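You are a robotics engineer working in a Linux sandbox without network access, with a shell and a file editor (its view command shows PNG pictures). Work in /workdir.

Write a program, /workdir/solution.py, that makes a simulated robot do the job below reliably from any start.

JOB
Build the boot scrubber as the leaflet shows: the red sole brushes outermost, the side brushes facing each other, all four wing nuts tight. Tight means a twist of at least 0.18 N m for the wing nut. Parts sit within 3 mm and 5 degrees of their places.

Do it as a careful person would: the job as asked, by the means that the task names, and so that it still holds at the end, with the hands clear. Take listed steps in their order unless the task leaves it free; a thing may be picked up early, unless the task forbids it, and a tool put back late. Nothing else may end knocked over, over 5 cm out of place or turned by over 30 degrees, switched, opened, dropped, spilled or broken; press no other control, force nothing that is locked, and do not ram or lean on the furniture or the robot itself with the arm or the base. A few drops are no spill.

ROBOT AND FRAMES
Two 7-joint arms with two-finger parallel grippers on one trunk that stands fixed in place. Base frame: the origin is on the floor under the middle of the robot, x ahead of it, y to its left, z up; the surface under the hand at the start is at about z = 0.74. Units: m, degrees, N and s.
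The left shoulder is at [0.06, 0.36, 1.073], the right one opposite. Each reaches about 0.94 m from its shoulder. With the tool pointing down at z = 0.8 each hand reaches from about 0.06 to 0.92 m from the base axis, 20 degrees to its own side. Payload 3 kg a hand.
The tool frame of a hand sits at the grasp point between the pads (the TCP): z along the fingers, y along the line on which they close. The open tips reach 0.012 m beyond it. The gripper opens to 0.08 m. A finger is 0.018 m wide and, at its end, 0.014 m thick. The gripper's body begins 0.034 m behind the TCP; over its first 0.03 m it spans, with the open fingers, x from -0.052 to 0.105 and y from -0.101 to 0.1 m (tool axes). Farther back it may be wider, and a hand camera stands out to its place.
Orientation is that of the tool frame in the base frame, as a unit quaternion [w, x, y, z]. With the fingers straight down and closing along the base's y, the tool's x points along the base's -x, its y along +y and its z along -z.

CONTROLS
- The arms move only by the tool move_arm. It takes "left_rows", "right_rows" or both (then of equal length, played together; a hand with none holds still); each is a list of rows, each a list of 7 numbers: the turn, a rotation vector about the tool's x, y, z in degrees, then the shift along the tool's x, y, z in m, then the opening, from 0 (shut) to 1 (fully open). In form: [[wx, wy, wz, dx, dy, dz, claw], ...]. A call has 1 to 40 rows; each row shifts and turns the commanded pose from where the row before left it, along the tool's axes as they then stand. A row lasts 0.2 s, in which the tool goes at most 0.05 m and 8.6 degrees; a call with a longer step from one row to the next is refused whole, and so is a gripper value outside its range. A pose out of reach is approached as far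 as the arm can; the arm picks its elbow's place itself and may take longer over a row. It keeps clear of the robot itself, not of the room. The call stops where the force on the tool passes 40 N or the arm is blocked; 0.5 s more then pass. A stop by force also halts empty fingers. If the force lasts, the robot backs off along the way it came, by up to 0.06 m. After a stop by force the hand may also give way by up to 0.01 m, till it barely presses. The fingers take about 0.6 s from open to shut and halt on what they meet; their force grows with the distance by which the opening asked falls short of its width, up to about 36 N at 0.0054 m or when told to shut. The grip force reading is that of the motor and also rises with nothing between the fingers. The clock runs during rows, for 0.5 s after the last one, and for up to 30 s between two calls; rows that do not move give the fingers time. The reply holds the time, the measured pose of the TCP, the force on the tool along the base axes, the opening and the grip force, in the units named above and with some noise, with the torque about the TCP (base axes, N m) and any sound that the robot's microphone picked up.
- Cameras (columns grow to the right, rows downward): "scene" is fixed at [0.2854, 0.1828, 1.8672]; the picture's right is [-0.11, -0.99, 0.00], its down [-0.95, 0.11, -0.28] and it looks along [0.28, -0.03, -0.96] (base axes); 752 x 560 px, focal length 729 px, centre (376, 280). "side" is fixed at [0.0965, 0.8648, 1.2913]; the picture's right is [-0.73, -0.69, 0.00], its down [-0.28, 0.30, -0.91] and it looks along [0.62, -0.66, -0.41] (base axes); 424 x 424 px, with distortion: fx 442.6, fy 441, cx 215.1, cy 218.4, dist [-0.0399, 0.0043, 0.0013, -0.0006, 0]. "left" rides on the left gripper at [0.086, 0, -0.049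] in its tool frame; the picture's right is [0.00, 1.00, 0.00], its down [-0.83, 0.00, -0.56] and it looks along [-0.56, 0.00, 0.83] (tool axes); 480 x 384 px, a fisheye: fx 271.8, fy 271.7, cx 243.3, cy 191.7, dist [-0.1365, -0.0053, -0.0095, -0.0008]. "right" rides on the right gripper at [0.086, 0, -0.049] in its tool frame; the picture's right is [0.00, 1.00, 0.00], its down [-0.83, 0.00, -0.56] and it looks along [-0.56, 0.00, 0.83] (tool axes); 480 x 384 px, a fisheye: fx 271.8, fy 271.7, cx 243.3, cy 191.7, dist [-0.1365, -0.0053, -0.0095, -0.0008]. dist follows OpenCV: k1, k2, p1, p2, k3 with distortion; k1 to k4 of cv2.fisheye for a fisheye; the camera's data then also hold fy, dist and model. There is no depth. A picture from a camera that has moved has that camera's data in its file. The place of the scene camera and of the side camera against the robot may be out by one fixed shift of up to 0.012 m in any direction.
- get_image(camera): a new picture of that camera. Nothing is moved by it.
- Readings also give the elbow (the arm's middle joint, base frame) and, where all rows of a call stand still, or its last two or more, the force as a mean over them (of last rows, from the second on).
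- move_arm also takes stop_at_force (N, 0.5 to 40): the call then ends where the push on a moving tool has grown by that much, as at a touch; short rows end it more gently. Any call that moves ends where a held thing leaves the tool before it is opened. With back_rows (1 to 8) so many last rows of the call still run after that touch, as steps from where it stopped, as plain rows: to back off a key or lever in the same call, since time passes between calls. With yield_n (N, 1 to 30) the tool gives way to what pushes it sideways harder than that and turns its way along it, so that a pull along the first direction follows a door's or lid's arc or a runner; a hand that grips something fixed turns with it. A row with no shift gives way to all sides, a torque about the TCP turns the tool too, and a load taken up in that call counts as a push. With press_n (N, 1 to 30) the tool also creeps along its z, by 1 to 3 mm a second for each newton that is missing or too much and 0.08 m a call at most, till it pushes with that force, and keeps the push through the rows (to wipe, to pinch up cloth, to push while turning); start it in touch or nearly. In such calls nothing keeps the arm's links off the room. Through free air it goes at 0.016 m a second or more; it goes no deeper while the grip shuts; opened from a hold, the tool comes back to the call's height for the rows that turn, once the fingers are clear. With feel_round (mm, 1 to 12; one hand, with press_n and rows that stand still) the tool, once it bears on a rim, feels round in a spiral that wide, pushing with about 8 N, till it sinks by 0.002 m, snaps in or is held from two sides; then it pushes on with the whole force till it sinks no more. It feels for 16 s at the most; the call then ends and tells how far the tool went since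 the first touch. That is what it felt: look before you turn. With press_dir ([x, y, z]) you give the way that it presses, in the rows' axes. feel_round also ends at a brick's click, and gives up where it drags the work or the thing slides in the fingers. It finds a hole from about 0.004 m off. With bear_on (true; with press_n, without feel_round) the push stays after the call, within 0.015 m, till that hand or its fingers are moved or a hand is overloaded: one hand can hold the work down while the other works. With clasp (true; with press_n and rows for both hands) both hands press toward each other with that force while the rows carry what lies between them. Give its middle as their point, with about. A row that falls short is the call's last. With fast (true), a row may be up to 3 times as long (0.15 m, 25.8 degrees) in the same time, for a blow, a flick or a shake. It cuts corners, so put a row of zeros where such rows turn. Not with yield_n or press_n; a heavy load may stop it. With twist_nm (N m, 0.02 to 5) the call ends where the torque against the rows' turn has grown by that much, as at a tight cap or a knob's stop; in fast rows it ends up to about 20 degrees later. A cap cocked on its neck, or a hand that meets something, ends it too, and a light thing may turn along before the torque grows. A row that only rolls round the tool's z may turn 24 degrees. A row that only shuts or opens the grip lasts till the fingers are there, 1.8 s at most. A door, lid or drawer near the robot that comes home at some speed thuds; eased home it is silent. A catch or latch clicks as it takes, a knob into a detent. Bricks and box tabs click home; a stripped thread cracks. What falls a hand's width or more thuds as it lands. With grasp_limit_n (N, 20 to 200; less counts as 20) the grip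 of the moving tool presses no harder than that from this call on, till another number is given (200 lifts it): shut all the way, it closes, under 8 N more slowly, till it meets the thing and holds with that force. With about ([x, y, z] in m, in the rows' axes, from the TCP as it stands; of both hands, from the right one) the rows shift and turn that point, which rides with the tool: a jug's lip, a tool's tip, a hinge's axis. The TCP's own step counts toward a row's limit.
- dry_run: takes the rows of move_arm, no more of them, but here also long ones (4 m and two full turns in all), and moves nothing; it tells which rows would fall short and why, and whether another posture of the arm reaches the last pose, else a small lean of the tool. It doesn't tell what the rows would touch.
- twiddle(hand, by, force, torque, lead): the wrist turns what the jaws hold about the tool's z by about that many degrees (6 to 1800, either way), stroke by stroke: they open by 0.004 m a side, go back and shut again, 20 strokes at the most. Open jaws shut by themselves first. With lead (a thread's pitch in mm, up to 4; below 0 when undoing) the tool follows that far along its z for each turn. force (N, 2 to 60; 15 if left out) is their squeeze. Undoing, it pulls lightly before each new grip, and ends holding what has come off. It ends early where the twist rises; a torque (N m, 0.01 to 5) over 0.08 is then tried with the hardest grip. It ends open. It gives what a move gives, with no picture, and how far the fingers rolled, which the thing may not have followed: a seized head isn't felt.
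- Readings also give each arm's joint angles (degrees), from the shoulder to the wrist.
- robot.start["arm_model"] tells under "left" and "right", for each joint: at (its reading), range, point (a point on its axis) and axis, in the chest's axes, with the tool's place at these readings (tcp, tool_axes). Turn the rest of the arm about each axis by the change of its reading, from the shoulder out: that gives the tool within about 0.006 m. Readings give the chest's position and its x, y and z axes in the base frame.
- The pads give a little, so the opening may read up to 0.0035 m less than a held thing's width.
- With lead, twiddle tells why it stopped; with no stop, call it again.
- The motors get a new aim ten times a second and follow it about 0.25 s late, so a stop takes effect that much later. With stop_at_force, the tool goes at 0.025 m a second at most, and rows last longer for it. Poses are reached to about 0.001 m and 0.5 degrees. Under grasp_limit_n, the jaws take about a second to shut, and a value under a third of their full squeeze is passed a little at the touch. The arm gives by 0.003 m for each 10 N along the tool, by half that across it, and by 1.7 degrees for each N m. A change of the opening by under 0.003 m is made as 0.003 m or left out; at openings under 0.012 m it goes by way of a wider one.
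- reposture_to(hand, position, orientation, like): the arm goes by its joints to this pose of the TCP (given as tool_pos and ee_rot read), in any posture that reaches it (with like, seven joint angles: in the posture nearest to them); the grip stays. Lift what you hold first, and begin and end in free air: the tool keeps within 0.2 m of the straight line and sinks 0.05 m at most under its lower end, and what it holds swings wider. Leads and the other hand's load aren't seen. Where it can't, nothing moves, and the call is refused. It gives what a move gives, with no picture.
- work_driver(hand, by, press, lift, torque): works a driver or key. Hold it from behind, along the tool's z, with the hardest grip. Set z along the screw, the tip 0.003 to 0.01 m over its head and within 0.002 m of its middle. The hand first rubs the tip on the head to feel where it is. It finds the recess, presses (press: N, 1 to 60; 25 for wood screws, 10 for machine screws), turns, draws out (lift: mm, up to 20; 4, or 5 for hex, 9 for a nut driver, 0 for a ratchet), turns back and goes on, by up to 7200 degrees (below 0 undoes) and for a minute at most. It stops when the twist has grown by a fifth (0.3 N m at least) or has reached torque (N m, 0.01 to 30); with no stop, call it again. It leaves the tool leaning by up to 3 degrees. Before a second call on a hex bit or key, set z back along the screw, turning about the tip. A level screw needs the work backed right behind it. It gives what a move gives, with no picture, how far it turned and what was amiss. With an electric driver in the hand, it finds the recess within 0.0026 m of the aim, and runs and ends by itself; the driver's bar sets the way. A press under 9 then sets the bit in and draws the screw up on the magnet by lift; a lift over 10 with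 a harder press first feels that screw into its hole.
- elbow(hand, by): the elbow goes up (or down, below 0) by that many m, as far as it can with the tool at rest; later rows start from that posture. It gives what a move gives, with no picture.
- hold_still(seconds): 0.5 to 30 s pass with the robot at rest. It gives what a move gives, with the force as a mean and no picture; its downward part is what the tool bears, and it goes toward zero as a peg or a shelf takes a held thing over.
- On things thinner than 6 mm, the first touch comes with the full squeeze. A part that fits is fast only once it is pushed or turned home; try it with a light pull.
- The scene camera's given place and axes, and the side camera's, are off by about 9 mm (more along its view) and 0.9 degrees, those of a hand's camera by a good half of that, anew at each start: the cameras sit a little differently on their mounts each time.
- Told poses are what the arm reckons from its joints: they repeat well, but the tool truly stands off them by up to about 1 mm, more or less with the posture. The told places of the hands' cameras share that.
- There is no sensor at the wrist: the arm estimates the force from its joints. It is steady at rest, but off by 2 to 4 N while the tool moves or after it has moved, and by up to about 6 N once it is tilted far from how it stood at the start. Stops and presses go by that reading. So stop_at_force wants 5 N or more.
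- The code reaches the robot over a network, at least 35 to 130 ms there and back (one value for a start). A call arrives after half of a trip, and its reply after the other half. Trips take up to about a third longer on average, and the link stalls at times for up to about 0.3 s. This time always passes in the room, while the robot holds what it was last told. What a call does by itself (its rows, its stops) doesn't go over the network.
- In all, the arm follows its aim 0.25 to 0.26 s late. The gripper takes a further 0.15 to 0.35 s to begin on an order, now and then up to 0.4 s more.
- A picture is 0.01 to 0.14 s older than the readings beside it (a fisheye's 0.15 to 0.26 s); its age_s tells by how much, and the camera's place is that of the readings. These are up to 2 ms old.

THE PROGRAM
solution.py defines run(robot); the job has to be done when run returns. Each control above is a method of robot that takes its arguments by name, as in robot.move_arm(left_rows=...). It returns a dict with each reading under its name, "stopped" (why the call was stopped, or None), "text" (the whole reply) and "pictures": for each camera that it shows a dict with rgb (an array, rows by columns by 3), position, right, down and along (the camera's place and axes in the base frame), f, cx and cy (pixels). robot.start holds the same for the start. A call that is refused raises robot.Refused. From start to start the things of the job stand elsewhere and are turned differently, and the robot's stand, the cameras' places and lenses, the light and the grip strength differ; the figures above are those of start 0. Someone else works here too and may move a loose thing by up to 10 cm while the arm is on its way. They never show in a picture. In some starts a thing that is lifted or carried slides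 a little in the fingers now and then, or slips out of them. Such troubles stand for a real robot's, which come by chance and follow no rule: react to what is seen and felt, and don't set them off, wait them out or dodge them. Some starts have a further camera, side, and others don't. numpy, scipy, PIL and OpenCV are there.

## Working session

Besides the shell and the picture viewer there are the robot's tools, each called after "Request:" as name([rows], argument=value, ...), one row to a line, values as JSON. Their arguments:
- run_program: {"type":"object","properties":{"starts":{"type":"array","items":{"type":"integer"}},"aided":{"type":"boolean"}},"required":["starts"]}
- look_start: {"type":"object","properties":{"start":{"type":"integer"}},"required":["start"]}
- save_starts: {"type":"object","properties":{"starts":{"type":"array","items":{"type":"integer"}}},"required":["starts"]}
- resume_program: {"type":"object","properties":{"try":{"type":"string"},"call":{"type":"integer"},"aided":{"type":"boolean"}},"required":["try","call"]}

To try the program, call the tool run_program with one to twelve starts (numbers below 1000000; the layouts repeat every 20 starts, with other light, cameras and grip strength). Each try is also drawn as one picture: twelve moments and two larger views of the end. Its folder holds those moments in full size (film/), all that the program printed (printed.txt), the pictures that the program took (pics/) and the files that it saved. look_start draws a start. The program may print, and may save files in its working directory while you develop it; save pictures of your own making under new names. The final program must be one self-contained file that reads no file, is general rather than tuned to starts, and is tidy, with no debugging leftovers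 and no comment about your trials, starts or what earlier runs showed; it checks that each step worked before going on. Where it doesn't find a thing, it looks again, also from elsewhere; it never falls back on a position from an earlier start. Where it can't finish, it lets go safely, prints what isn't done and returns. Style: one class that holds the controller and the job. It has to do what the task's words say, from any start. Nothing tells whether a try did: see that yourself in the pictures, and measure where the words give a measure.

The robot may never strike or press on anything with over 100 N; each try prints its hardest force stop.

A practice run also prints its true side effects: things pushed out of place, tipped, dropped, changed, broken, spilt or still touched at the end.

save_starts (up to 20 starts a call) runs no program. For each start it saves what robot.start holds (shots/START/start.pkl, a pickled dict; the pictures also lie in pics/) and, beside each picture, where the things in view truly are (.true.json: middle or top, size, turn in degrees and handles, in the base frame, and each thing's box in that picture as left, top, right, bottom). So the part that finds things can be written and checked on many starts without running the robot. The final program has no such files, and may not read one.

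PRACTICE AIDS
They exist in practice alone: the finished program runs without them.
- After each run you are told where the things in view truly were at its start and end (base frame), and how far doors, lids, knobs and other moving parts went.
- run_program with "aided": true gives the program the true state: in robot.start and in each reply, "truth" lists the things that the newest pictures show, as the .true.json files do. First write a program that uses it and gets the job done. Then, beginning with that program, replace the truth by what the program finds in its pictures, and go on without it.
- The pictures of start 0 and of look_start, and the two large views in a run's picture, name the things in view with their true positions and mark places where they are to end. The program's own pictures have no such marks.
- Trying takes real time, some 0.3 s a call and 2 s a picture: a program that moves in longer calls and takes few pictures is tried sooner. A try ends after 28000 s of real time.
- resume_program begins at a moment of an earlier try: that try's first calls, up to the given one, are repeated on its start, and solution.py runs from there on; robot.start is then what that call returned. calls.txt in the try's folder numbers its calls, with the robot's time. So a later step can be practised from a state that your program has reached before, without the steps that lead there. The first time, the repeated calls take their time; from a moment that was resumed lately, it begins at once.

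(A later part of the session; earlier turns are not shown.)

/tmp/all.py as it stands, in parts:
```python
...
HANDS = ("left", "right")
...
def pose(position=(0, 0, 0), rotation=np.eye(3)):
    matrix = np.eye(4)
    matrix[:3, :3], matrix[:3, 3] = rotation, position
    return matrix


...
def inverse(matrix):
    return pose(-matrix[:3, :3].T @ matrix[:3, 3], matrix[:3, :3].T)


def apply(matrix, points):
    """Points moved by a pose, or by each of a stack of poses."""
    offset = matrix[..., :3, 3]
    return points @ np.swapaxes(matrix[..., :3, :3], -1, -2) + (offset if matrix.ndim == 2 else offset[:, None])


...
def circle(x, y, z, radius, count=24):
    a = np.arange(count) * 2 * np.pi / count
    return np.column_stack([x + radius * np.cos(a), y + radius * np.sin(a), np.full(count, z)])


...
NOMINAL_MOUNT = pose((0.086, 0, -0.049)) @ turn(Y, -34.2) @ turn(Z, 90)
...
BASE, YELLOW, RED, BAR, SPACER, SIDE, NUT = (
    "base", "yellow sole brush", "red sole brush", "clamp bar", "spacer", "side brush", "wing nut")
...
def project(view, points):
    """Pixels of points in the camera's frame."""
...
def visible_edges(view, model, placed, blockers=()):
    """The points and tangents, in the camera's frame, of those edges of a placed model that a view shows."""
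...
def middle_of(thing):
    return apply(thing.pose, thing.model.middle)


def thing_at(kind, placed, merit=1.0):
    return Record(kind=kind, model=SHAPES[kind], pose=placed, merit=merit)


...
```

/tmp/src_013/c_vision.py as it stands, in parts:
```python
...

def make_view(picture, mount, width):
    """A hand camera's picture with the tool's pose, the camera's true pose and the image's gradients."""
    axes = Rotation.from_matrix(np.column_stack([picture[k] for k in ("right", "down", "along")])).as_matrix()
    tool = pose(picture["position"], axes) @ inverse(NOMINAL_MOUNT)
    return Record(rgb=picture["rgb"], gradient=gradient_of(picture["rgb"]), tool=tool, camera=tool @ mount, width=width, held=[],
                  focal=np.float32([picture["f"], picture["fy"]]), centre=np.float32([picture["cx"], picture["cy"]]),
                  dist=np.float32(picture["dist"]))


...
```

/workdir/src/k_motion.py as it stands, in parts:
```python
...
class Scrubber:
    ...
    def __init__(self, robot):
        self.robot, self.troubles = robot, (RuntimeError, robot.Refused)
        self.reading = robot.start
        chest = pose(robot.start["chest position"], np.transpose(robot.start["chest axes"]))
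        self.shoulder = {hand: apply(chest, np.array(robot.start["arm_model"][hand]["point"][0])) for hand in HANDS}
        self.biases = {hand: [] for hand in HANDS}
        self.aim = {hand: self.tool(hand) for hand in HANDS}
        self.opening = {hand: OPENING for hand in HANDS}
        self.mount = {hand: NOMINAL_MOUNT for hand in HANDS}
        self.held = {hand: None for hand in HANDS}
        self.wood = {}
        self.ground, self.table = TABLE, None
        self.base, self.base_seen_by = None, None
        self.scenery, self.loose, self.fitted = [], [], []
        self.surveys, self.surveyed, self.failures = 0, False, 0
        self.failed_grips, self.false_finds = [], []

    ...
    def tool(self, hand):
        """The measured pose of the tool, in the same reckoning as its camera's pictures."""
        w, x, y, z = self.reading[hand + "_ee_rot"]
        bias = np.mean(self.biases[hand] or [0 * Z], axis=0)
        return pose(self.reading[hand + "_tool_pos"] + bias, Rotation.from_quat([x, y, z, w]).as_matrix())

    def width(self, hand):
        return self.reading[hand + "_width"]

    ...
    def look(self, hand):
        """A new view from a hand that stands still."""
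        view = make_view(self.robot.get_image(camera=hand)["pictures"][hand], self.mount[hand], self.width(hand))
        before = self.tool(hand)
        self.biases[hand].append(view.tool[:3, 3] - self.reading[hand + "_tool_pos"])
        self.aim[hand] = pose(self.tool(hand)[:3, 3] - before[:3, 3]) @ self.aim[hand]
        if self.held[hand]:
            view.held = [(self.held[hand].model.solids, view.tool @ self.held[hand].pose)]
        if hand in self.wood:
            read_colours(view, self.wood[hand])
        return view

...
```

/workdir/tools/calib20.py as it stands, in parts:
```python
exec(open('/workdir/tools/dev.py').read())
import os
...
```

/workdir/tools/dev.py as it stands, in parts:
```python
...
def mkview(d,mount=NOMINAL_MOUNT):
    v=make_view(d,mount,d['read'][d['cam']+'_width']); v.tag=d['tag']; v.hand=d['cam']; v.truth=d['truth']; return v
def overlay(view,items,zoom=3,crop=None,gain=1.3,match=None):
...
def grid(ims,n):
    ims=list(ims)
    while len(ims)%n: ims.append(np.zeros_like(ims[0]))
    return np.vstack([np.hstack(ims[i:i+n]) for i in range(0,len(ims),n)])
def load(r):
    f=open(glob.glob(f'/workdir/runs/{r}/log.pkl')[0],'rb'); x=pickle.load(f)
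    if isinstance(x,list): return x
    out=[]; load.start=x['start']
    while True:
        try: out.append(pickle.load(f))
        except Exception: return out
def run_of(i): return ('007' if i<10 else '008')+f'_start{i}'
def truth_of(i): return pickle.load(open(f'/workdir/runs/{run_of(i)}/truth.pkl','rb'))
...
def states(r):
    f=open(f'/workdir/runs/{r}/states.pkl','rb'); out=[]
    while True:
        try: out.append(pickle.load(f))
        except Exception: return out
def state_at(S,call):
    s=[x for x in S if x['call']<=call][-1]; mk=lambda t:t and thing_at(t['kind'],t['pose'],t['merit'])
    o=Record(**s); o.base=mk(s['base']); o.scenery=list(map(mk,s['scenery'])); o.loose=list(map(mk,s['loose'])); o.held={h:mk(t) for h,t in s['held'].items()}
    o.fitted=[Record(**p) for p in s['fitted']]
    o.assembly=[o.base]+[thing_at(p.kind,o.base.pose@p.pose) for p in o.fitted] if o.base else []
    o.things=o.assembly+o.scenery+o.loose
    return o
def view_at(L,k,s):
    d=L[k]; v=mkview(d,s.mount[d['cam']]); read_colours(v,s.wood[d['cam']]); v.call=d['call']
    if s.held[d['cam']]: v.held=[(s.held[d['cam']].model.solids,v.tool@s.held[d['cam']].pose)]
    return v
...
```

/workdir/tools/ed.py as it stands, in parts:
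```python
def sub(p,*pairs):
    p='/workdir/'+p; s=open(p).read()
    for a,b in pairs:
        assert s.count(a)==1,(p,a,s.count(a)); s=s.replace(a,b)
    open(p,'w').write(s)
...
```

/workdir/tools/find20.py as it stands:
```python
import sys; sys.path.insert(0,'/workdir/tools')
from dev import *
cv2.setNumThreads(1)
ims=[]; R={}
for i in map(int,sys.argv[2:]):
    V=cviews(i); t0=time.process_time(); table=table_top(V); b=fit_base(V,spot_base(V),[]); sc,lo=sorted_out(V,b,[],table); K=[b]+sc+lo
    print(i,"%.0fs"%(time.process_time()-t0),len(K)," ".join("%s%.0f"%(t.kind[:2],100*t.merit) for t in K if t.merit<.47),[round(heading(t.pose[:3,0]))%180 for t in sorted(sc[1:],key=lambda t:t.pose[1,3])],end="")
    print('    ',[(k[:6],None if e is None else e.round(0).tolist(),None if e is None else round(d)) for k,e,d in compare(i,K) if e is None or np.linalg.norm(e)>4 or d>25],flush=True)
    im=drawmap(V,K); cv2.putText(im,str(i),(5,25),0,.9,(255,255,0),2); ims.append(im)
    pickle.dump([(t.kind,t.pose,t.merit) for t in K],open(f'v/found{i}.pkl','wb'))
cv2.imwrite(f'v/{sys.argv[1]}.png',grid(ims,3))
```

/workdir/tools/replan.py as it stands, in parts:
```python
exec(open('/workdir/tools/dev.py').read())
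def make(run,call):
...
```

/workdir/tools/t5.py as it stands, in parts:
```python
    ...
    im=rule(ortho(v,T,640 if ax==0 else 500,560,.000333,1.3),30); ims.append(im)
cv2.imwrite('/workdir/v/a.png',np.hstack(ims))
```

```bash
cd /workdir && python - <<'P'
exec(open('/workdir/tools/ed.py').read())
sub('src/c_vision.py',('''def make_view(picture, mount, width):
    """A hand camera's picture with the tool's pose, the camera's true pose and the image's gradients."""
    axes = Rotation.from_matrix(np.column_stack([picture[k] for k in ("right", "down", "along")])).as_matrix()
    tool = pose(picture["position"], axes) @ inverse(NOMINAL_MOUNT)
''','''def make_view(picture, tool, mount, width):
    """A hand camera's picture with the tool's pose, the camera's true pose and the image's gradients."""
'''))
sub('src/k_motion.py',('''        self.biases = {hand: [] for hand in HANDS}
''',''),
('''        """The measured pose of the tool, in the same reckoning as its camera's pictures."""
''','''        """The measured pose of the tool."""
'''),
('''        bias = np.mean(self.biases[hand] or [0 * Z], axis=0)
        return pose(self.reading[hand + "_tool_pos"] + bias, Rotation''','''        return pose(self.reading[hand + "_tool_pos"], Rotation'''),
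('''["pictures"][hand], self.mount[hand], self.width(hand))
        before = self.tool(hand)
        self.biases[hand].append(view.tool[:3, 3] - self.reading[hand + "_tool_pos"])
        self.aim[hand] = pose(self.tool(hand)[:3, 3] - before[:3, 3]) @ self.aim[hand]
''','''["pictures"][hand], self.tool(hand), self.mount[hand], self.width(hand))
'''))
sub('tools/dev.py',("    v=make_view(d,mount,d['read'][d['cam']+'_width']);","""    w,x,y,z=d['read'][d['cam']+'_ee_rot']; tool=pose(d['read'][d['cam']+'_tool_pos'],Rotation.from_quat([x,y,z,w]).as_matrix())
    if d.get('old'): tool=pose(d['position'],Rotation.from_matrix(np.column_stack([d[k] for k in ("right","down","along")])).as_matrix())@inverse(NOMINAL_MOUNT)
    v=make_view(d,tool,mount,d['read'][d['cam']+'_width']);"""),
("        try: out.append(pickle.load(f))\n        except Exception: return out\ndef run_of","        try: out.append(pickle.load(f)); out[-1]['old']=r<'016'\n        except Exception: return out\ndef run_of"))
P
grep -n "biases\|make_view" src/*.py tools/mock.py tools/replan.py tools/reinspect.py tools/find20.py; awk '$1+0>=850 && $1+0<=2200 || /Could/' runs/015_start17/out.txt | grep -v "twiddle\| base \|hover" | cut -c1-190
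```

```text
src/c_vision.py:36:def make_view(picture, tool, mount, width):
src/k_motion.py:199:        view = make_view(self.robot.get_image(camera=hand)["pictures"][hand], self.tool(hand), self.mount[hand], self.width(hand))
866 c437 p108 sight wing nut (0.52, '[0. 0. 0.][0. 0. 0.]') (0.47, '[0.4 0.3 0. ][ 0.   0.  -9.2]')
879 c441 p110 inspect wing nut 0.752 [ 630.  -432.   755.8][ 23.5 114.5 114.5] moved 0.807
879 c441 p110 plan right 36.576 6.2 [ 3.9  0.  17.5][-98.9 -98.9  44. ] 0.05 None
882 c444 p111 last look 0.58 [-0.1 -0.  -0. ][-0.   0.  -0.3]
Could not fit a wing nut: the wing nut slipped out of the right hand.
928 c473 p119 survey ba67 le77 ma68 ma61 wi68 wi65 wi44 cpu 79
940 c477 p121 sight wing nut (0.15, '[0. 0. 0.][0. 0. 0.]') (0.15, '[-0.6  0.9  0. ][-0.   0.  32.5]')
958 c484 p123 inspect wing nut 0.629 [ 630.2 -431.7  748.7][ -0.   -0.  -23.3] moved 1.29
958 c484 p123 plan right 3.744 1.0 [ 0.   0.  15.1][  -0. -180.   -0.] 0.03 (np.float64(2.6541941403747575), 0.004, 0.024)
962 c487 p124 last look 0.5 [-0.1  0.5 -0. ][ 0.  -0.   0.4]
975 c492 p125 hold wing nut 0.646 0.646 [ 0.1 -0.1  0.3][-0.  -0.2 -0. ]
978 c494 p125 lowered 12.994 rim 14.0 fall 4.0
984 c495 p125 felt 4.194 [0.1 0.8 8.8][ 0.  -0.   0.1]
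984 c495 p125 let go at 4.194
995 c501 p127 sight wing nut (0.59, '[0. 0. 0.][0. 0. 0.]') (0.58, '[-0. -0.  0.][ 0.  -0.  -0.3]')
995 c501 p127 ====== wing nut 14 cpu 88
1198 c553 p129 sight wing nut (0.51, '[0. 0. 0.][0. 0. 0.]') (0.48, '[-0.2  0.2  0. ][-0.   0.  -3.4]')
1212 c557 p131 inspect wing nut 0.683 [ 680.  -408.4  755.8][58.5 83.9 83.9] moved 0.422
1212 c557 p131 plan right 38.623 5.6 [ 4.7  0.  16.4][-94.8 -94.8  48.3] 0.05 None
1217 c560 p132 last look 0.662 [-0.1 -0.  -0. ][-0.   0.  -0.3]
1246 c572 p134 inspect wing nut 0.634 [ 613.  -283.9  748.7][   0.    -0.  -150.9] moved 5.279
1246 c572 p134 plan right 3.768 1.0 [-0.   0.  15.1][180.   0.   0.] 0.03 (np.float64(2.650051010072469), 0.004, 0.024)
1249 c575 p135 last look 0.512 [-0.3  0.  -0. ][-0.  -0.   0.3]
1260 c580 p136 hold wing nut 0.694 0.694 [ 0.2 -0.1  0. ][-0.  -0.1 -0. ]
1264 c582 p136 lowered 5.29 rim 14.0 fall 4.0
1264 c582 p136 let go at 5.29
1275 c588 p138 sight wing nut (0.62, '[0. 0. 0.][0. 0. 0.]') (0.55, '[ 0.   0.  -0.7][-0.1  0.3  0. ]')
1275 c588 p138 ====== wing nut 15 cpu 103
1437 c637 p140 sight wing nut (0.56, '[0. 0. 0.][0. 0. 0.]') (0.49, '[-0.1 -0.4  0. ][ 0.  -0.  10.6]')
1449 c641 p142 inspect wing nut 0.575 [ 696.9 -468.5  747.4][ 47.9 114.6 127. ] moved 1.719
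1449 c641 p142 push 1.84 [-0.5 -0.9  0. ]
1476 c649 p144 inspect wing nut 0.407 [ 683.3 -484.   740. ][ -0.   -0.  109.1] moved 12.885
1476 c649 p144 plan right 5.481 1.0 [ 0.   0.  15.1][180.   0.  -0.] 0.024 (np.float64(2.6500443860256944), 0.004, 0.024)
1482 c652 p145 last look 0.354 [ 0.1  0.2 -0. ][ 0. -0.  0.]
1495 c657 p146 hold wing nut 0.264 0.231 [ 1.5 -0.  -1.1][-0.   0.1 -0. ]
1498 c659 p146 lowered 12.496 rim 14.0 fall 4.0
1516 c660 p146 felt 11.796 [0.2 0.2 0.7][0.  0.1 1.2]
1528 c667 p149 hold wing nut 0.177 0.232 [ 0.8 -0.   0.5][-0.   2.9  0. ]
1531 c669 p149 lowered 15.991 rim 14.0 fall 4.0
1548 c670 p149 felt 2.591 [12.7  2.3 13.4][0.2 0.1 0. ]
1548 c670 p149 let go at 2.591
1559 c676 p151 sight wing nut (0.24, '[0. 0. 0.][0. 0. 0.]') (0.24, '[ 1.2 -0.5  0. ][  0.   -0.  135.9]')
Could not fit a wing nut: the wing nut does not sit at its place.
1589 c701 p159 survey ba62 le64 ma67 ma64 wi33 cpu 124
1599 c705 p161 sight wing nut (0.28, '[0. 0. 0.][0. 0. 0.]') (0.25, '[ 0.5  0.4 -0. ][-0.   0.   8.3]')
1610 c709 p163 inspect wing nut 0.352 [ 721.1 -112.7  773.9][135.5 -96.5  -5.4] moved 16.325
Could not fit a wing nut: the wing nut is not where it was.
1641 c734 p171 survey ba65 le72 ma69 ma61 wi34 cpu 134
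1655 c740 p173 sight wing nut (0.24, '[0. 0. 0.][0. 0. 0.]') (0.23, '[-0.9 -0.3  0. ][  0.   -0.  105.3]')
1670 c747 p175 inspect wing nut 0.337 [ 686.2 -132.4  831.1][57.7 85.9 94.8] moved 83.709
Could not fit a wing nut: the wing nut is not where it was.
1702 c772 p183 survey ba66 le74 ma68 ma59 wi56 cpu 142
1712 c776 p185 sight wing nut (0.25, '[0. 0. 0.][0. 0. 0.]') (0.25, '[ 0.1  0.3 -0. ][  0.    0.  104.7]')
1730 c783 p187 inspect wing nut 0.348 [ 686.3 -124.3  843.1][ 89.6 -10.  -10. ] moved 1.482
Could not fit a wing nut: the wing nut is not where it was.
1761 c809 p195 survey ba61 le64 ma64 ma64 wi31 cpu 155
1771 c813 p197 sight wing nut (0.26, '[0. 0. 0.][0. 0. 0.]') (0.26, '[-0.   1.2  0. ][  0.   -0.  133.7]')
1785 c817 p199 inspect wing nut 0.359 [ 718.9 -105.5  773. ][ 143.4 -108.8   -0. ] moved 31.762
1785 c817 p199 plan right 96.921 18.367 [ 8.6  4.4 -2.1][  16.1  -10.1 -114.8] 0.039 None
1793 c820 p200 last look 0.0 [-0.1  0.1 -0. ][0.  0.  0.2]
Could not fit a wing nut: the wing nut has moved.
1824 c844 p208 survey ba63 le71 ma67 ma62 wi34 cpu 172
1834 c848 p210 sight wing nut (0.26, '[0. 0. 0.][0. 0. 0.]') (0.25, '[ 1.7 -0.  -0. ][  0.    0.  137.4]')
1843 c852 p212 inspect wing nut 0.333 [ 685.2 -132.6  835.6][66.4 90.2 88.8] moved 88.401
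1843 c852 p212 push inf None
Could not fit a wing nut: no hand gets at the wing nut.
1882 c877 p220 survey ba67 le78 ma67 ma60 wi56 cpu 186
1891 c881 p222 sight wing nut (0.29, '[0. 0. 0.][0. 0. 0.]') (0.26, '[-0.2 -0.1  0.7][-0.   0.  -0.8]')
1908 c888 p224 inspect wing nut 0.374 [ 686.3 -124.3  843.1][89.6 -9.6 -9.6] moved 1.419
1908 c888 p224 plan right 47.678 1.0 [0.  9.5 7.6][   0.   127.3 -127.3] 0.035 None
1917 c891 p225 last look 0.43 [-0.1  0.1 -0. ][-0.   0.   0.3]
1940 c903 p227 sight wing nut (0.15, '[0. 0. 0.][0. 0. 0.]') (0.14, '[-0.5 -0.4  0. ][-0.  -0.  14.8]')
1948 c907 p229 inspect wing nut 0.655 [ 630.2 -271.7  755.8][90.  -1.6 -1.6] moved 1.131
1948 c907 p229 plan right 35.469 4.4 [-7.9  0.  14.1][-86.6  86.6 -56.2] 0.05 None
1950 c910 p230 last look 0.467 [ 0.  -0.1 -0. ][ 0.  -0.  -0.4]
1975 c922 p232 sight wing nut (0.17, '[0. 0. 0.][0. 0. 0.]') (0.17, '[ 0.3 -0.4 -0. ][ -0.   0. -76.]')
1986 c929 p234 inspect wing nut 0.594 [ 635.2 -278.6  748.7][  0.    0.  -87.4] moved 4.8
1986 c929 p234 plan right 4.12 1.0 [ 0.   0.  15.1][180.   0.  -0.] 0.03 (np.float64(2.650018958992425), 0.004, 0.024)
1989 c932 p235 last look 0.62 [ 0.3 -0.4 -0. ][ 0. -0. -0.]
1998 c937 p236 hold wing nut 0.631 0.631 [ 0.5 -0.  -0.5][-0.   0.1  0. ]
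2002 c939 p236 lowered 5.194 rim 14.0 fall 4.0
2002 c939 p236 let go at 5.194
2018 c948 p238 sight wing nut (0.65, '[0. 0. 0.][0. 0. 0.]') (0.52, '[ 0.1 -0.   0. ][ 0.   0.  12.3]')
2018 c948 p238 ====== wing nut 16 cpu 201
```

```bash
cd /workdir && cat > /tmp/t.py <<'P'
exec(open('/workdir/tools/dev.py').read())
run=sys.argv[1]; ks=eval(sys.argv[2]); z=int(sys.argv[3]) if len(sys.argv)>3 else 4; kind=sys.argv[4] if len(sys.argv)>4 else NUT
L=load(run); S=states(run); ims=[]
for k in ks:
    s=state_at(S,L[k]['call']+1); v=view_at(L,k,state_at(S,L[k]['call']))
    c=[t for t in s.loose if t.kind==kind]; h=state_at(S,L[k]['call']).held[v.hand]
    if h: c=[thing_at(h.kind,v.tool@h.pose)]
    t=min(c,key=lambda t:np.linalg.norm(project(v,apply(inverse(v.camera),middle_of(t)))-v.centre))
    im=cv2.resize(np.clip(v.rgb*1.5,0,255).astype(np.uint8),None,fx=z,fy=z,interpolation=cv2.INTER_CUBIC)[:,:,::-1].copy()
    px=project(v,apply(inverse(v.camera),middle_of(t)))
    for p in project(v,visible_edges(v,t.model,t.pose)[0])[::2]: cv2.circle(im,tuple(int(round(x*16)) for x in (p+.5)*z-.5),10,(255,0,255),-1,cv2.LINE_AA,4)
    im=cv2.getRectSubPix(im,(440,440),tuple(float(round(x)) for x in px*z)); cv2.putText(im,f'{k} {v.tag}',(5,20),0,.6,(0,255,0),2); ims.append(im)
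cv2.imwrite('/workdir/v/a.png',grid(ims,4))
P
cp /tmp/t.py tools/zoom.py; python tools/zoom.py 015_start17 "[140,141,142,143,144,145,148]" 4
```

```text
(no output)
```

View /workdir/v/a.png

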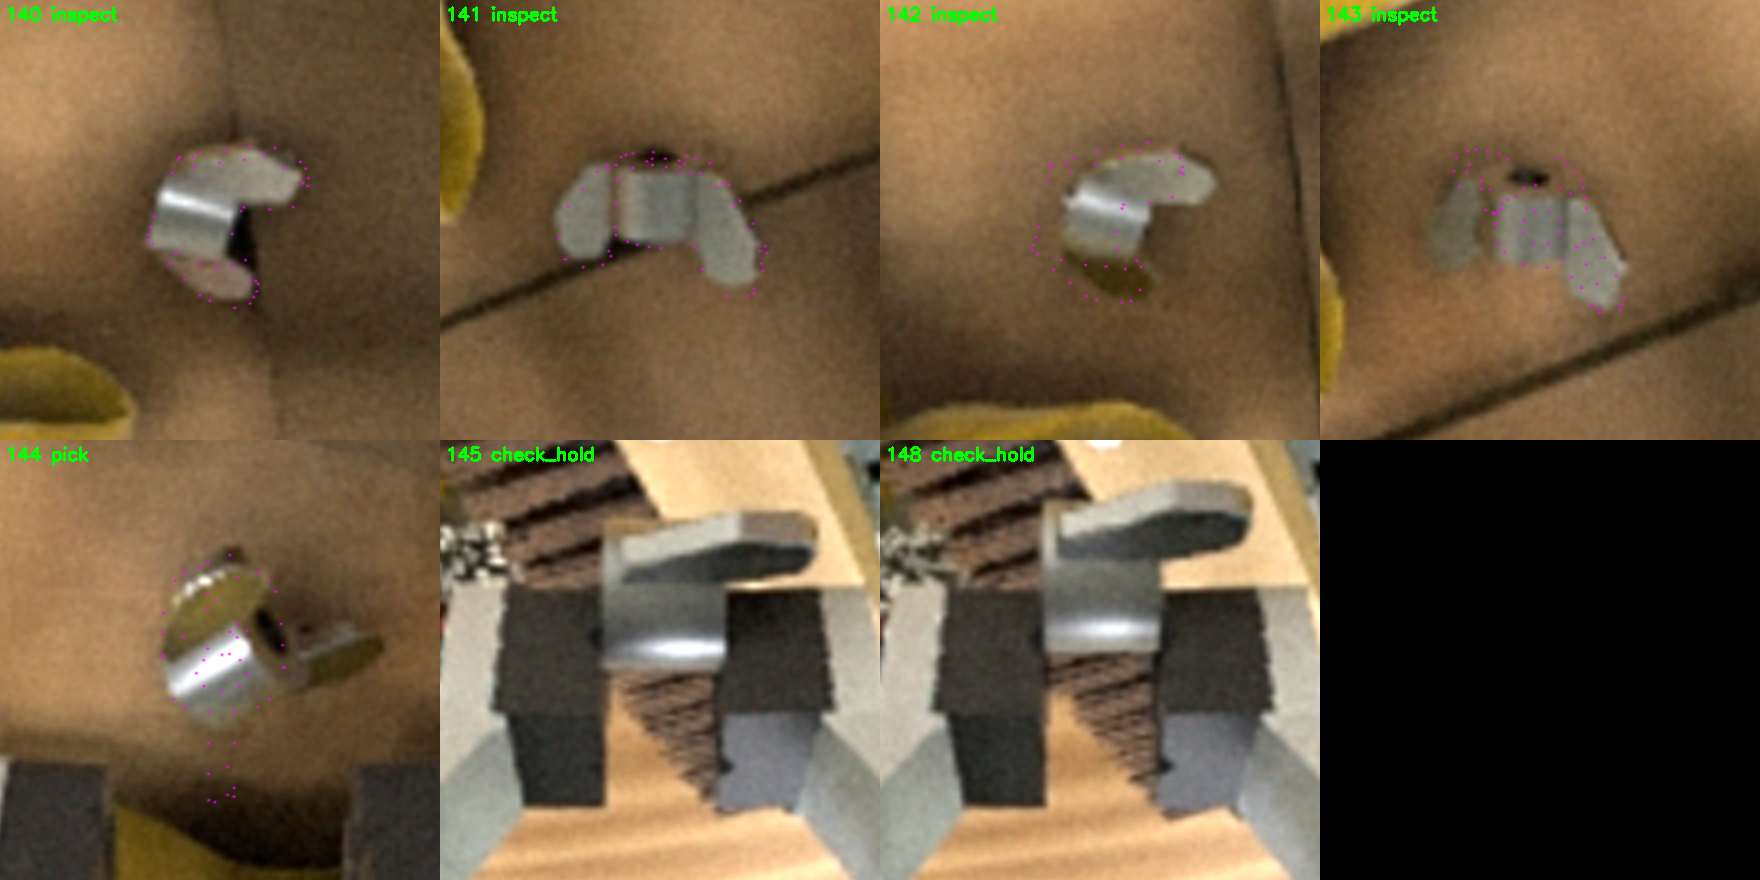

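```bash
cd /workdir && awk '$1+0>=560 && $1+0<=2200 || /Could/' runs/015_start19/out.txt | grep -v "twiddle\| base \|hover\|sight\|lowered\|let go" | cut -c1-170 | awk '/Could/||/survey/||/side/||/wing/||/last/||/plan/' | tail -n 75
```

```text
Could not fit a side brush: the side brush slipped out of the right hand.
737 c410 p119 survey ba61 le65 ma63 ma59 si32 wi65 wi62 wi59 wi25 cpu 66
759 c418 p123 inspect side brush 0.388 [ 726.8 -262.6  760.9][ 67.4 -72.1 -72.1] moved 1.191
759 c418 p123 plan right 33.45 3.0 [-42.  -18.   20.6][-90.  -0.  -0.] 0.052 None
762 c421 p124 last look 0.274 [-0.1  0.   0. ][-0.   0.  -0.3]
774 c426 p125 hold side brush 0.353 0.429 [-0.2 -0.  -0.8][ 0.   0.2 -0. ]
795 c435 p127 hold side brush 0.226 0.291 [-0.5  0.3  3.3][ 0.  -0.5  0.1]
847 c461 p133 inspect side brush 0.718 [687.8 246.7 748.7][-0.   0.  -0.1] moved 1.488
847 c461 p133 plan left 1.008 0.0 [ -0.  -13.9  25. ][  0. 180.   0.] 0.068 (np.float64(0.9581295178242696), 0.0, 0.062)
850 c464 p134 last look 0.647 [-0.  -0.3 -0. ][0.  0.  0.1]
861 c469 p135 hold side brush 0.477 0.477 [-0.7 -0.   1.6][-0.  -0.2 -0.1]
876 c477 p137 ====== side brush 12 cpu 70
905 c490 p141 inspect wing nut 0.622 [ 601.3 -419.3  748.7][  0.   -0.  -90.1] moved 0.833
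905 c490 p141 plan right 14.184 1.0 [-0.   0.  15.1][180.   0.   0.] 0.018 (np.float64(2.6500867871472202), 0.004, 0.024)
908 c493 p142 last look 0.601 [0. 0. 0.][ 0.  -0.  -0.5]
918 c498 p143 hold wing nut 0.623 0.623 [ 0.8 -0.  -1.1][-0.  -2.6 -0. ]
940 c509 p145 ====== wing nut 13 cpu 79
1097 c565 p149 inspect wing nut 0.66 [ 767.1 -414.6  755.8][  39.5 -102.8 -102.8] moved 1.299
1097 c565 p149 plan right 34.998 4.4 [-7.9  0.  14.1][-86.6  86.6 -56.2] 0.05 None
1103 c568 p150 last look 0.419 [-0.1 -0.1  0. ][ 0.  -0.  -0.4]
1129 c580 p152 inspect wing nut 0.649 [ 654.3 -282.5  748.7][   0.     0.  -121.2] moved 4.588
1129 c580 p152 plan right 3.935 1.0 [ 0.   0.  15.1][180.   0.  -0.] 0.03 (np.float64(2.6500714590349763), 0.004, 0.024)
1132 c583 p153 last look 0.596 [0. 0. 0.][ 0.  -0.   0.2]
1142 c588 p154 hold wing nut 0.694 0.696 [ 1.1 -0.  -1. ][ 0.  -2.6 -0. ]
1158 c596 p156 ====== wing nut 14 cpu 89
1387 c652 p160 inspect wing nut 0.625 [ 633.1 -400.2  755.8][86.3 30.  30. ] moved 1.508
1387 c652 p160 plan right 35.399 4.4 [-7.9  0.  14.1][-86.6  86.6 -56.2] 0.05 None
1391 c655 p161 last look 0.323 [0.  0.1 0. ][ 0.  -0.  -0.3]
1419 c667 p163 inspect wing nut 0.63 [ 654.7 -297.   748.7][  0.   0. -60.] moved 4.893
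1419 c667 p163 plan right 4.017 1.0 [-0.   0.  15.1][  0. 180.   0.] 0.03 (np.float64(2.6500926414975985), 0.004, 0.024)
1424 c670 p164 last look 0.535 [-0.1 -0.1  0. ][ 0.  -0.  -0.1]
1438 c675 p165 hold wing nut 0.612 0.612 [ 0.7 -0.1 -0.6][-0. -2. -0.]
1453 c683 p167 ====== wing nut 15 cpu 98
1600 c736 p171 inspect wing nut 0.388 [ 849.2 -409.8  741.4][ -0.1 -15.  118.6] moved 4.384
1600 c736 p171 plan right 27.738 2.0 [ 0.   0.  21.8][-127.3 -127.3    0. ] 0.05 None
1605 c739 p172 last look 0.242 [-0.   0.1 -0. ][-0.   0.  -0.7]
Could not fit a wing nut: the wing nut has moved.
1644 c764 p180 survey ba59 le66 ma64 ma63 wi29 cpu 110
1665 c772 p184 inspect wing nut 0.333 [ 843.4 -405.5  746.8][ 33.4  42.8 -42.1] moved 1.892
Could not fit a wing nut: the wing nut is not where it was.
1700 c796 p192 survey ba51 le72 ma64 ma63 wi30 cpu 118
1720 c804 p196 inspect wing nut 0.342 [ 847.9 -411.8  740. ][  0.    0.  -64.5] moved 4.408
1720 c804 p196 plan right 46.781 8.4 [10.   0.  21.7][ 114.  -114.   -24.2] 0.05 None
1726 c807 p197 last look 0.171 [0.  0.2 0. ][ 0.  -0.   0.3]
Could not fit a wing nut: the wing nut has moved.
1765 c832 p205 survey ba57 le63 ma62 ma59 wi20 cpu 127
1789 c843 p209 inspect wing nut 0.34 [ 846.7 -415.6  759. ][-148.7  101.4   -0. ] moved 17.26
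1789 c843 p209 plan right 86.326 6.0 [0.  0.  2.3][   0.   -0. -180.] 0.03 None
1797 c846 p210 last look 0.084 [ 0. -0.  0.][0. 0. 0.]
Could not fit a wing nut: the wing nut has moved.
1838 c872 p218 survey ba59 le66 ma64 ma63 wi31 cpu 139
1858 c880 p222 inspect wing nut 0.356 [ 848.2 -411.6  740. ][ -0.  -0. 126.] moved 9.751
1858 c880 p222 plan right 50.142 6.0 [-0.   0.  22.8][127.3 127.3   0. ] 0.05 None
1864 c883 p223 last look 0.198 [-0.  -0.3 -0. ][-0.  -0.   0.3]
Could not fit a wing nut: the wing nut has moved.
1904 c908 p231 survey ba56 le74 ma66 ma64 wi32 cpu 149
1924 c916 p235 inspect wing nut 0.341 [ 847.4 -408.9  740. ][ -0.   -0.  -68.6] moved 6.521
1924 c916 p235 plan right 56.816 16.998 [-6.  -0.  21.5][-125.8  128.8    0. ] 0.05 None
1930 c919 p236 last look 0.175 [-0.1  0.1  0. ][-0.  -0.   0.2]
Could not fit a wing nut: the wing nut has moved.
1970 c944 p244 survey ba57 le65 ma63 ma61 wi23 cpu 160
1989 c952 p248 inspect wing nut 0.353 [ 847.7 -412.   740. ][  0.   -0.  -80.5] moved 25.029
Could not fit a wing nut: the wing nut is not where it was.
2025 c977 p256 survey ba61 le65 ma64 ma63 wi30 cpu 168
2050 c988 p260 inspect wing nut 0.372 [ 851.6 -412.8  742.3][-20.2  -9.7 119.4] moved 12.673
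2050 c988 p260 plan right 45.497 19.418 [ 4.3  3.9 19.3][152.4  86.7  15. ] 0.038 None
2057 c991 p261 last look 0.35 [ 0.1 -0.1  0. ][ 0.  -0.   0.1]
2086 c1007 p265 inspect wing nut 0.662 [ 651.7 -289.1  755.8][ 22.1 115.4 115.4] moved 12.027
2086 c1007 p265 plan right 44.115 4.4 [ 7.9  0.  14.1][-86.6 -86.6  56.2] 0.05 None
2090 c1010 p266 last look 0.726 [0.1 0.  0. ][-0.  0.  0.]
2122 c1026 p270 inspect wing nut 0.668 [ 654.3 -287.9  748.7][   0.     0.  -150.1] moved 8.887
2122 c1026 p270 plan right 3.778 1.0 [ 0.   0.  15.1][180.   0.  -0.] 0.03 (np.float64(2.6500774742916744), 0.004, 0.024)
2125 c1029 p271 last look 0.623 [ 0.2 -0.2  0. ][ 0.  -0.  -0.3]
2136 c1034 p272 hold wing nut 0.656 0.657 [ 1.9  0.  -1.3][-0.  -1.5  0. ]
2155 c1043 p274 ====== wing nut 16 cpu 180
```

```bash
cd /workdir && python tools/zoom.py 015_start19 "[169,170,171,182,183,196,258,259]" 4; cat tools/reinspect.py; cat src/f_grips.py
```

```text
"""re-runs fit_again on the recorded inspect views: python tools/reinspect.py kindprefix run..."""
import sys; sys.path.insert(0,'/workdir/tools')
from dev import *
cv2.setNumThreads(1)
def err(truth,f):
    c=[t for t in truth or [] if KIND.get(t['name'],[0])[0]==f.kind]
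    if not c: return None,None
    cen=np.array(KIND[c[0]['name']][2])*MM; t=min(c,key=lambda t:np.linalg.norm(apply(f.pose,cen)-t['centre']))
    tl=angle_between(f.pose[:3,2],Z); dt=min(abs(tl-t['tilt']),abs(180-tl-t['tilt']) if f.kind in(BAR,SPACER,SIDE) else 999)
    return (apply(f.pose,cen)-t['centre'])/MM,dt
if __name__=='__main__':
  for run in sys.argv[2:]:
    L=load(run); S=states(run); out=[]
    ks=[k for k in range(len(L)-1) if L[k]['tag']=='inspect' and L[k+1]['tag']=='inspect' and L[k-1]['tag']!='inspect']
    for k in ks:
        s=state_at(S,L[k]['call']); V=[view_at(L,j,s) for j in (k,k+1)]
        aim=lambda t:sum(angle_between(middle_of(t)-v.camera[:3,3],(v.camera@turn(X,7))[:3,2]) for v in V)
        t=min(s.loose,key=aim)
        if not t.kind.startswith(tuple(sys.argv[1].split(','))): continue
        f=fit_again(V,t,neighbours(t,s.things),15*MM); e,d=err(L[k+1]['truth'],f)
        out.append('p%d %s %.0f/%.0f t%.0f %s'%(k,t.kind[:2],100*f.colour,100*f.edges,tilt_of(f),'?' if e is None else '' if np.linalg.norm(e)<1.6 and d<4 else '%s %.0f'%(e.round(0).astype(int).tolist(),d)))
    print(run,'|'.join(out),flush=True)


# ---------------------------------------------------------------- grips, and room for the hand

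# Pairs of a choice and its cost: clearance around the hand, how deep on the pads a part sits, and how much wider
# than the part the fingers open (all in mm).
CLEARANCES = ((7, 0.5), (4, 1.5), (2, 4), (1, 12), (0, np.inf))
DEPTHS = ((11, 0), (8, 0.2), (6, 0.5), (4.4, 1), (3.2, 2), (2.2, 6))
SLACKS = ((16, 0), (10, 1), (6, 3), (4, 6))
GRIP_HEIGHT = {YELLOW: 11, RED: 11, BAR: 7, SPACER: 14, SIDE: 24, NUT: 7.5}


def outline(solids, spacing):
    """Points on the edges of solids and on those of their faces that look along z."""
    faces = face_rows(solids, int(sum(body.hull.area for body in solids) / (spacing * MM) ** 2))
    return np.vstack([faces[faces[:, 8] > 0.3, :3], faces[::8, :3], *(body.corners for body in solids)])


PALM_POINTS = outline(HAND_SOLIDS, 4)


@lru_cache(maxsize=None)
def hand_points(opening, width):
    """Points on the hand with its fingers opened by so many mm, and on the way of their tips to another width."""
    fingers = finger_solids(opening * MM)
    tips = [(x, side * y, FINGER_TIP / MM) for x in np.linspace(-9, 9, 7) for side in (1, -1)
            for y in np.linspace(width / 2 + 0.5, opening / 2 + 14, 9)]
    return np.vstack([PALM_POINTS, edge_rows(fingers, 3)[:, :3], *(body.corners for body in fingers), np.array(tips) * MM])


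def room_maps(heights):
    return [(widened(heights, radius) + (2 if radius else 0.2) * MM, cost) for radius, cost in CLEARANCES]


def crowding(maps, points):
    """The cost of how near points come to what stands on the table."""
    cost = 0
    for heights, price in maps:
        points = points[points[:, 2] < heights[cells(points)]]
        if len(points) == 0:
            break
        cost = price
    return cost


def is_long(kind):
    return SHAPES[kind].size[0] > 0.1


def upright(thing):
    """That one of the thing's equivalent poses in which it stands most nearly upright."""
    return max((thing.pose @ symmetry for symmetry in thing.model.symmetries), key=lambda placed: round(placed[2, 2], 3))


def tilt_of(thing):
    return angle_between(upright(thing)[:3, 2], Z)


def hold_on(kind, up, closing, along=0.0, pitch=0.0, depth=11.0):
    """The tool's pose in a part's frame when it comes from one side of the part and closes along a direction."""
    contact = SHAPES[kind].middle.copy()
    if kind == NUT and abs(closing[2]) < 0.5:
        contact[2] = (13 if abs(closing[0]) > 0.5 else GRIP_HEIGHT[NUT]) * MM
    elif up[2] > 0.9:
        contact[2] = GRIP_HEIGHT[kind] * MM
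    elif abs(closing[2]) > 0.5 and kind != NUT:
        contact += 5.7 * MM * up
    down = unit(closing * (up @ closing) - up)
    aside = max(0, 9 - depth) * np.clip(pitch / 35, -1, 1) * MM
    return (pose(contact, np.column_stack([np.cross(closing, down), closing, down])) @ shift(x=along) @ turn(Y, pitch)
            @ shift(aside, 0, depth * MM - FINGER_TIP))


def grips(thing):
    """The ways to take hold of a thing, the plainest first. The fingers may come rolled, and then turn it straight."""
    placed, long = upright(thing), is_long(thing.kind)
    up = placed[:3, :3].T @ (upright_axis(placed) if upright_axis(placed)[2] > 0.9 else Z)
    closings = [side * axis for axis in np.eye(3) for side in (1, -1) if abs(axis @ up) < 0.45 and thing.model.size @ axis < 0.07]
    if thing.kind == SPACER and up[2] > 0.9:
        closings = list(circle(0, 0, 0, 1))
    alongs = [(step * 14 * MM, max(step, -3 * step)) for step in range(-4, 5)] if long else [(0, 0)]
    pitches = [(pitch, abs(pitch) / 10) for pitch in (0, 12, -12, 24, -24) + (() if long else (36, 42))]
    rolls = [(roll, abs(roll)) for roll in ((0, 7, -7, 14, -14) if long else (0,))]
    for choices in sorted(product(alongs, pitches, DEPTHS, rolls), key=lambda choices: sum(cost for _, cost in choices)):
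        (along, pitch, depth, roll), costs = zip(*choices)
        for closing in closings:
            hold = hold_on(thing.kind, up, closing, along, pitch, depth)
            yield Record(held=thing_at(thing.kind, inverse(hold)), tool=placed @ hold @ turn(X, roll), cost=sum(costs),
                         width=round(np.ptp(thing.model.corners @ closing) / MM))
    if not long:
        yield from sorted(pinches(thing), key=lambda grip: grip.cost)


def pinches(thing):
    """The ways to take a small thing just as it lies, by two points of it that face each other well within the pads."""
    points = apply(thing.pose, np.vstack([thing.model.points, thing.model.corners]))
    for yaw, pitch in product(range(0, 360, 10), (0, 8, -8, 16, -16, 24, -24)):
        over = pose(middle_of(thing)) @ turn(Z, yaw) @ DOWN @ turn(Y, pitch)
        for along, depth in product(range(-9, 10, 3), range(-4, 8)):
            tool = over @ shift(along * MM, 0, depth * MM - FINGER_TIP)
            local = apply(inverse(tool), points)
            insets = np.minimum(9 * MM - np.abs(local[:, 0]), FINGER_TIP - local[:, 2]) / MM
            ends = np.flatnonzero(insets > 0)[np.argsort(local[insets > 0, 1])]
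            if len(ends) > 1 and insets[ends[[0, -1]]].min() > 1.8:
                (a, b), inset = local[ends[[0, -1]]], insets[ends[[0, -1]]].min()
                if angle_between(b - a, Y) < 30 and b[1] - a[1] > 8 * MM:
                    tool = tool @ shift(y=(a[1] + b[1]) / 2)
                    yield Record(held=thing_at(thing.kind, inverse(tool) @ thing.pose), tool=tool, width=round((b[1] - a[1]) / MM),
                                 cost=11 + angle_between(b - a, Y) / 5 + 10 / inset + abs(pitch) / 10)


def landing(held, width):
    """The cost and the pose, over the origin of the table's top, with which the tool best sets a held part down."""
    options = []
    for pitch in range(-30, 49, 6):
        tool = turn(Y, pitch) @ DOWN
        part = thing_at(held.kind, tool @ held.pose)
        tilt, bottom = tilt_of(part), lowest(part.model, part.pose)
        fall = max(0, bottom + 2.5 * MM - apply(tool, hand_points(width, width))[:, 2].min())
        askew = angle_between(upright_axis(part.pose), Z) * (5 if is_long(held.kind) else 1)
        cost = 20 * round(tilt / 90) + (askew / 10) ** 2 + fall / MM + abs(pitch) / 30
        options.append((cost, pose([*-middle_of(part)[:2], fall - bottom]) @ tool))
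    return min(options, key=lambda option: option[0])


def can_pass_over(held):
    """Whether a long part is held level and far enough towards one end for the other hand to take the other."""
    return is_long(held.kind) and abs(held.pose[0, 0]) > 0.995 and middle_of(held)[0] < -40 * MM


def is_at(thing, seat):
    """Whether a part is where a pose would have it, as nearly as pictures tell."""
    if is_long(thing.kind):
        corners = thing.model.solids[0].corners
        return any(np.abs(apply(inverse(seat) @ thing.pose @ symmetry, corners) - corners).max() < 4 * MM for symmetry in thing.model.symmetries)
    offset = (inverse(seat) @ upright(thing))[:3, 3]
    return np.hypot(*offset[:2]) < 3 * MM and -3 * MM < offset[2] < (8 if thing.kind == NUT else 3) * MM and tilt_of(thing) < 12


def gap_between(thing, other):
    """About how far apart two things lie."""
    points = apply(inverse(other.pose) @ thing.pose, np.vstack([thing.model.points, thing.model.corners]))
    return min(depth_in(body, points).min() for body in other.model.solids)
```

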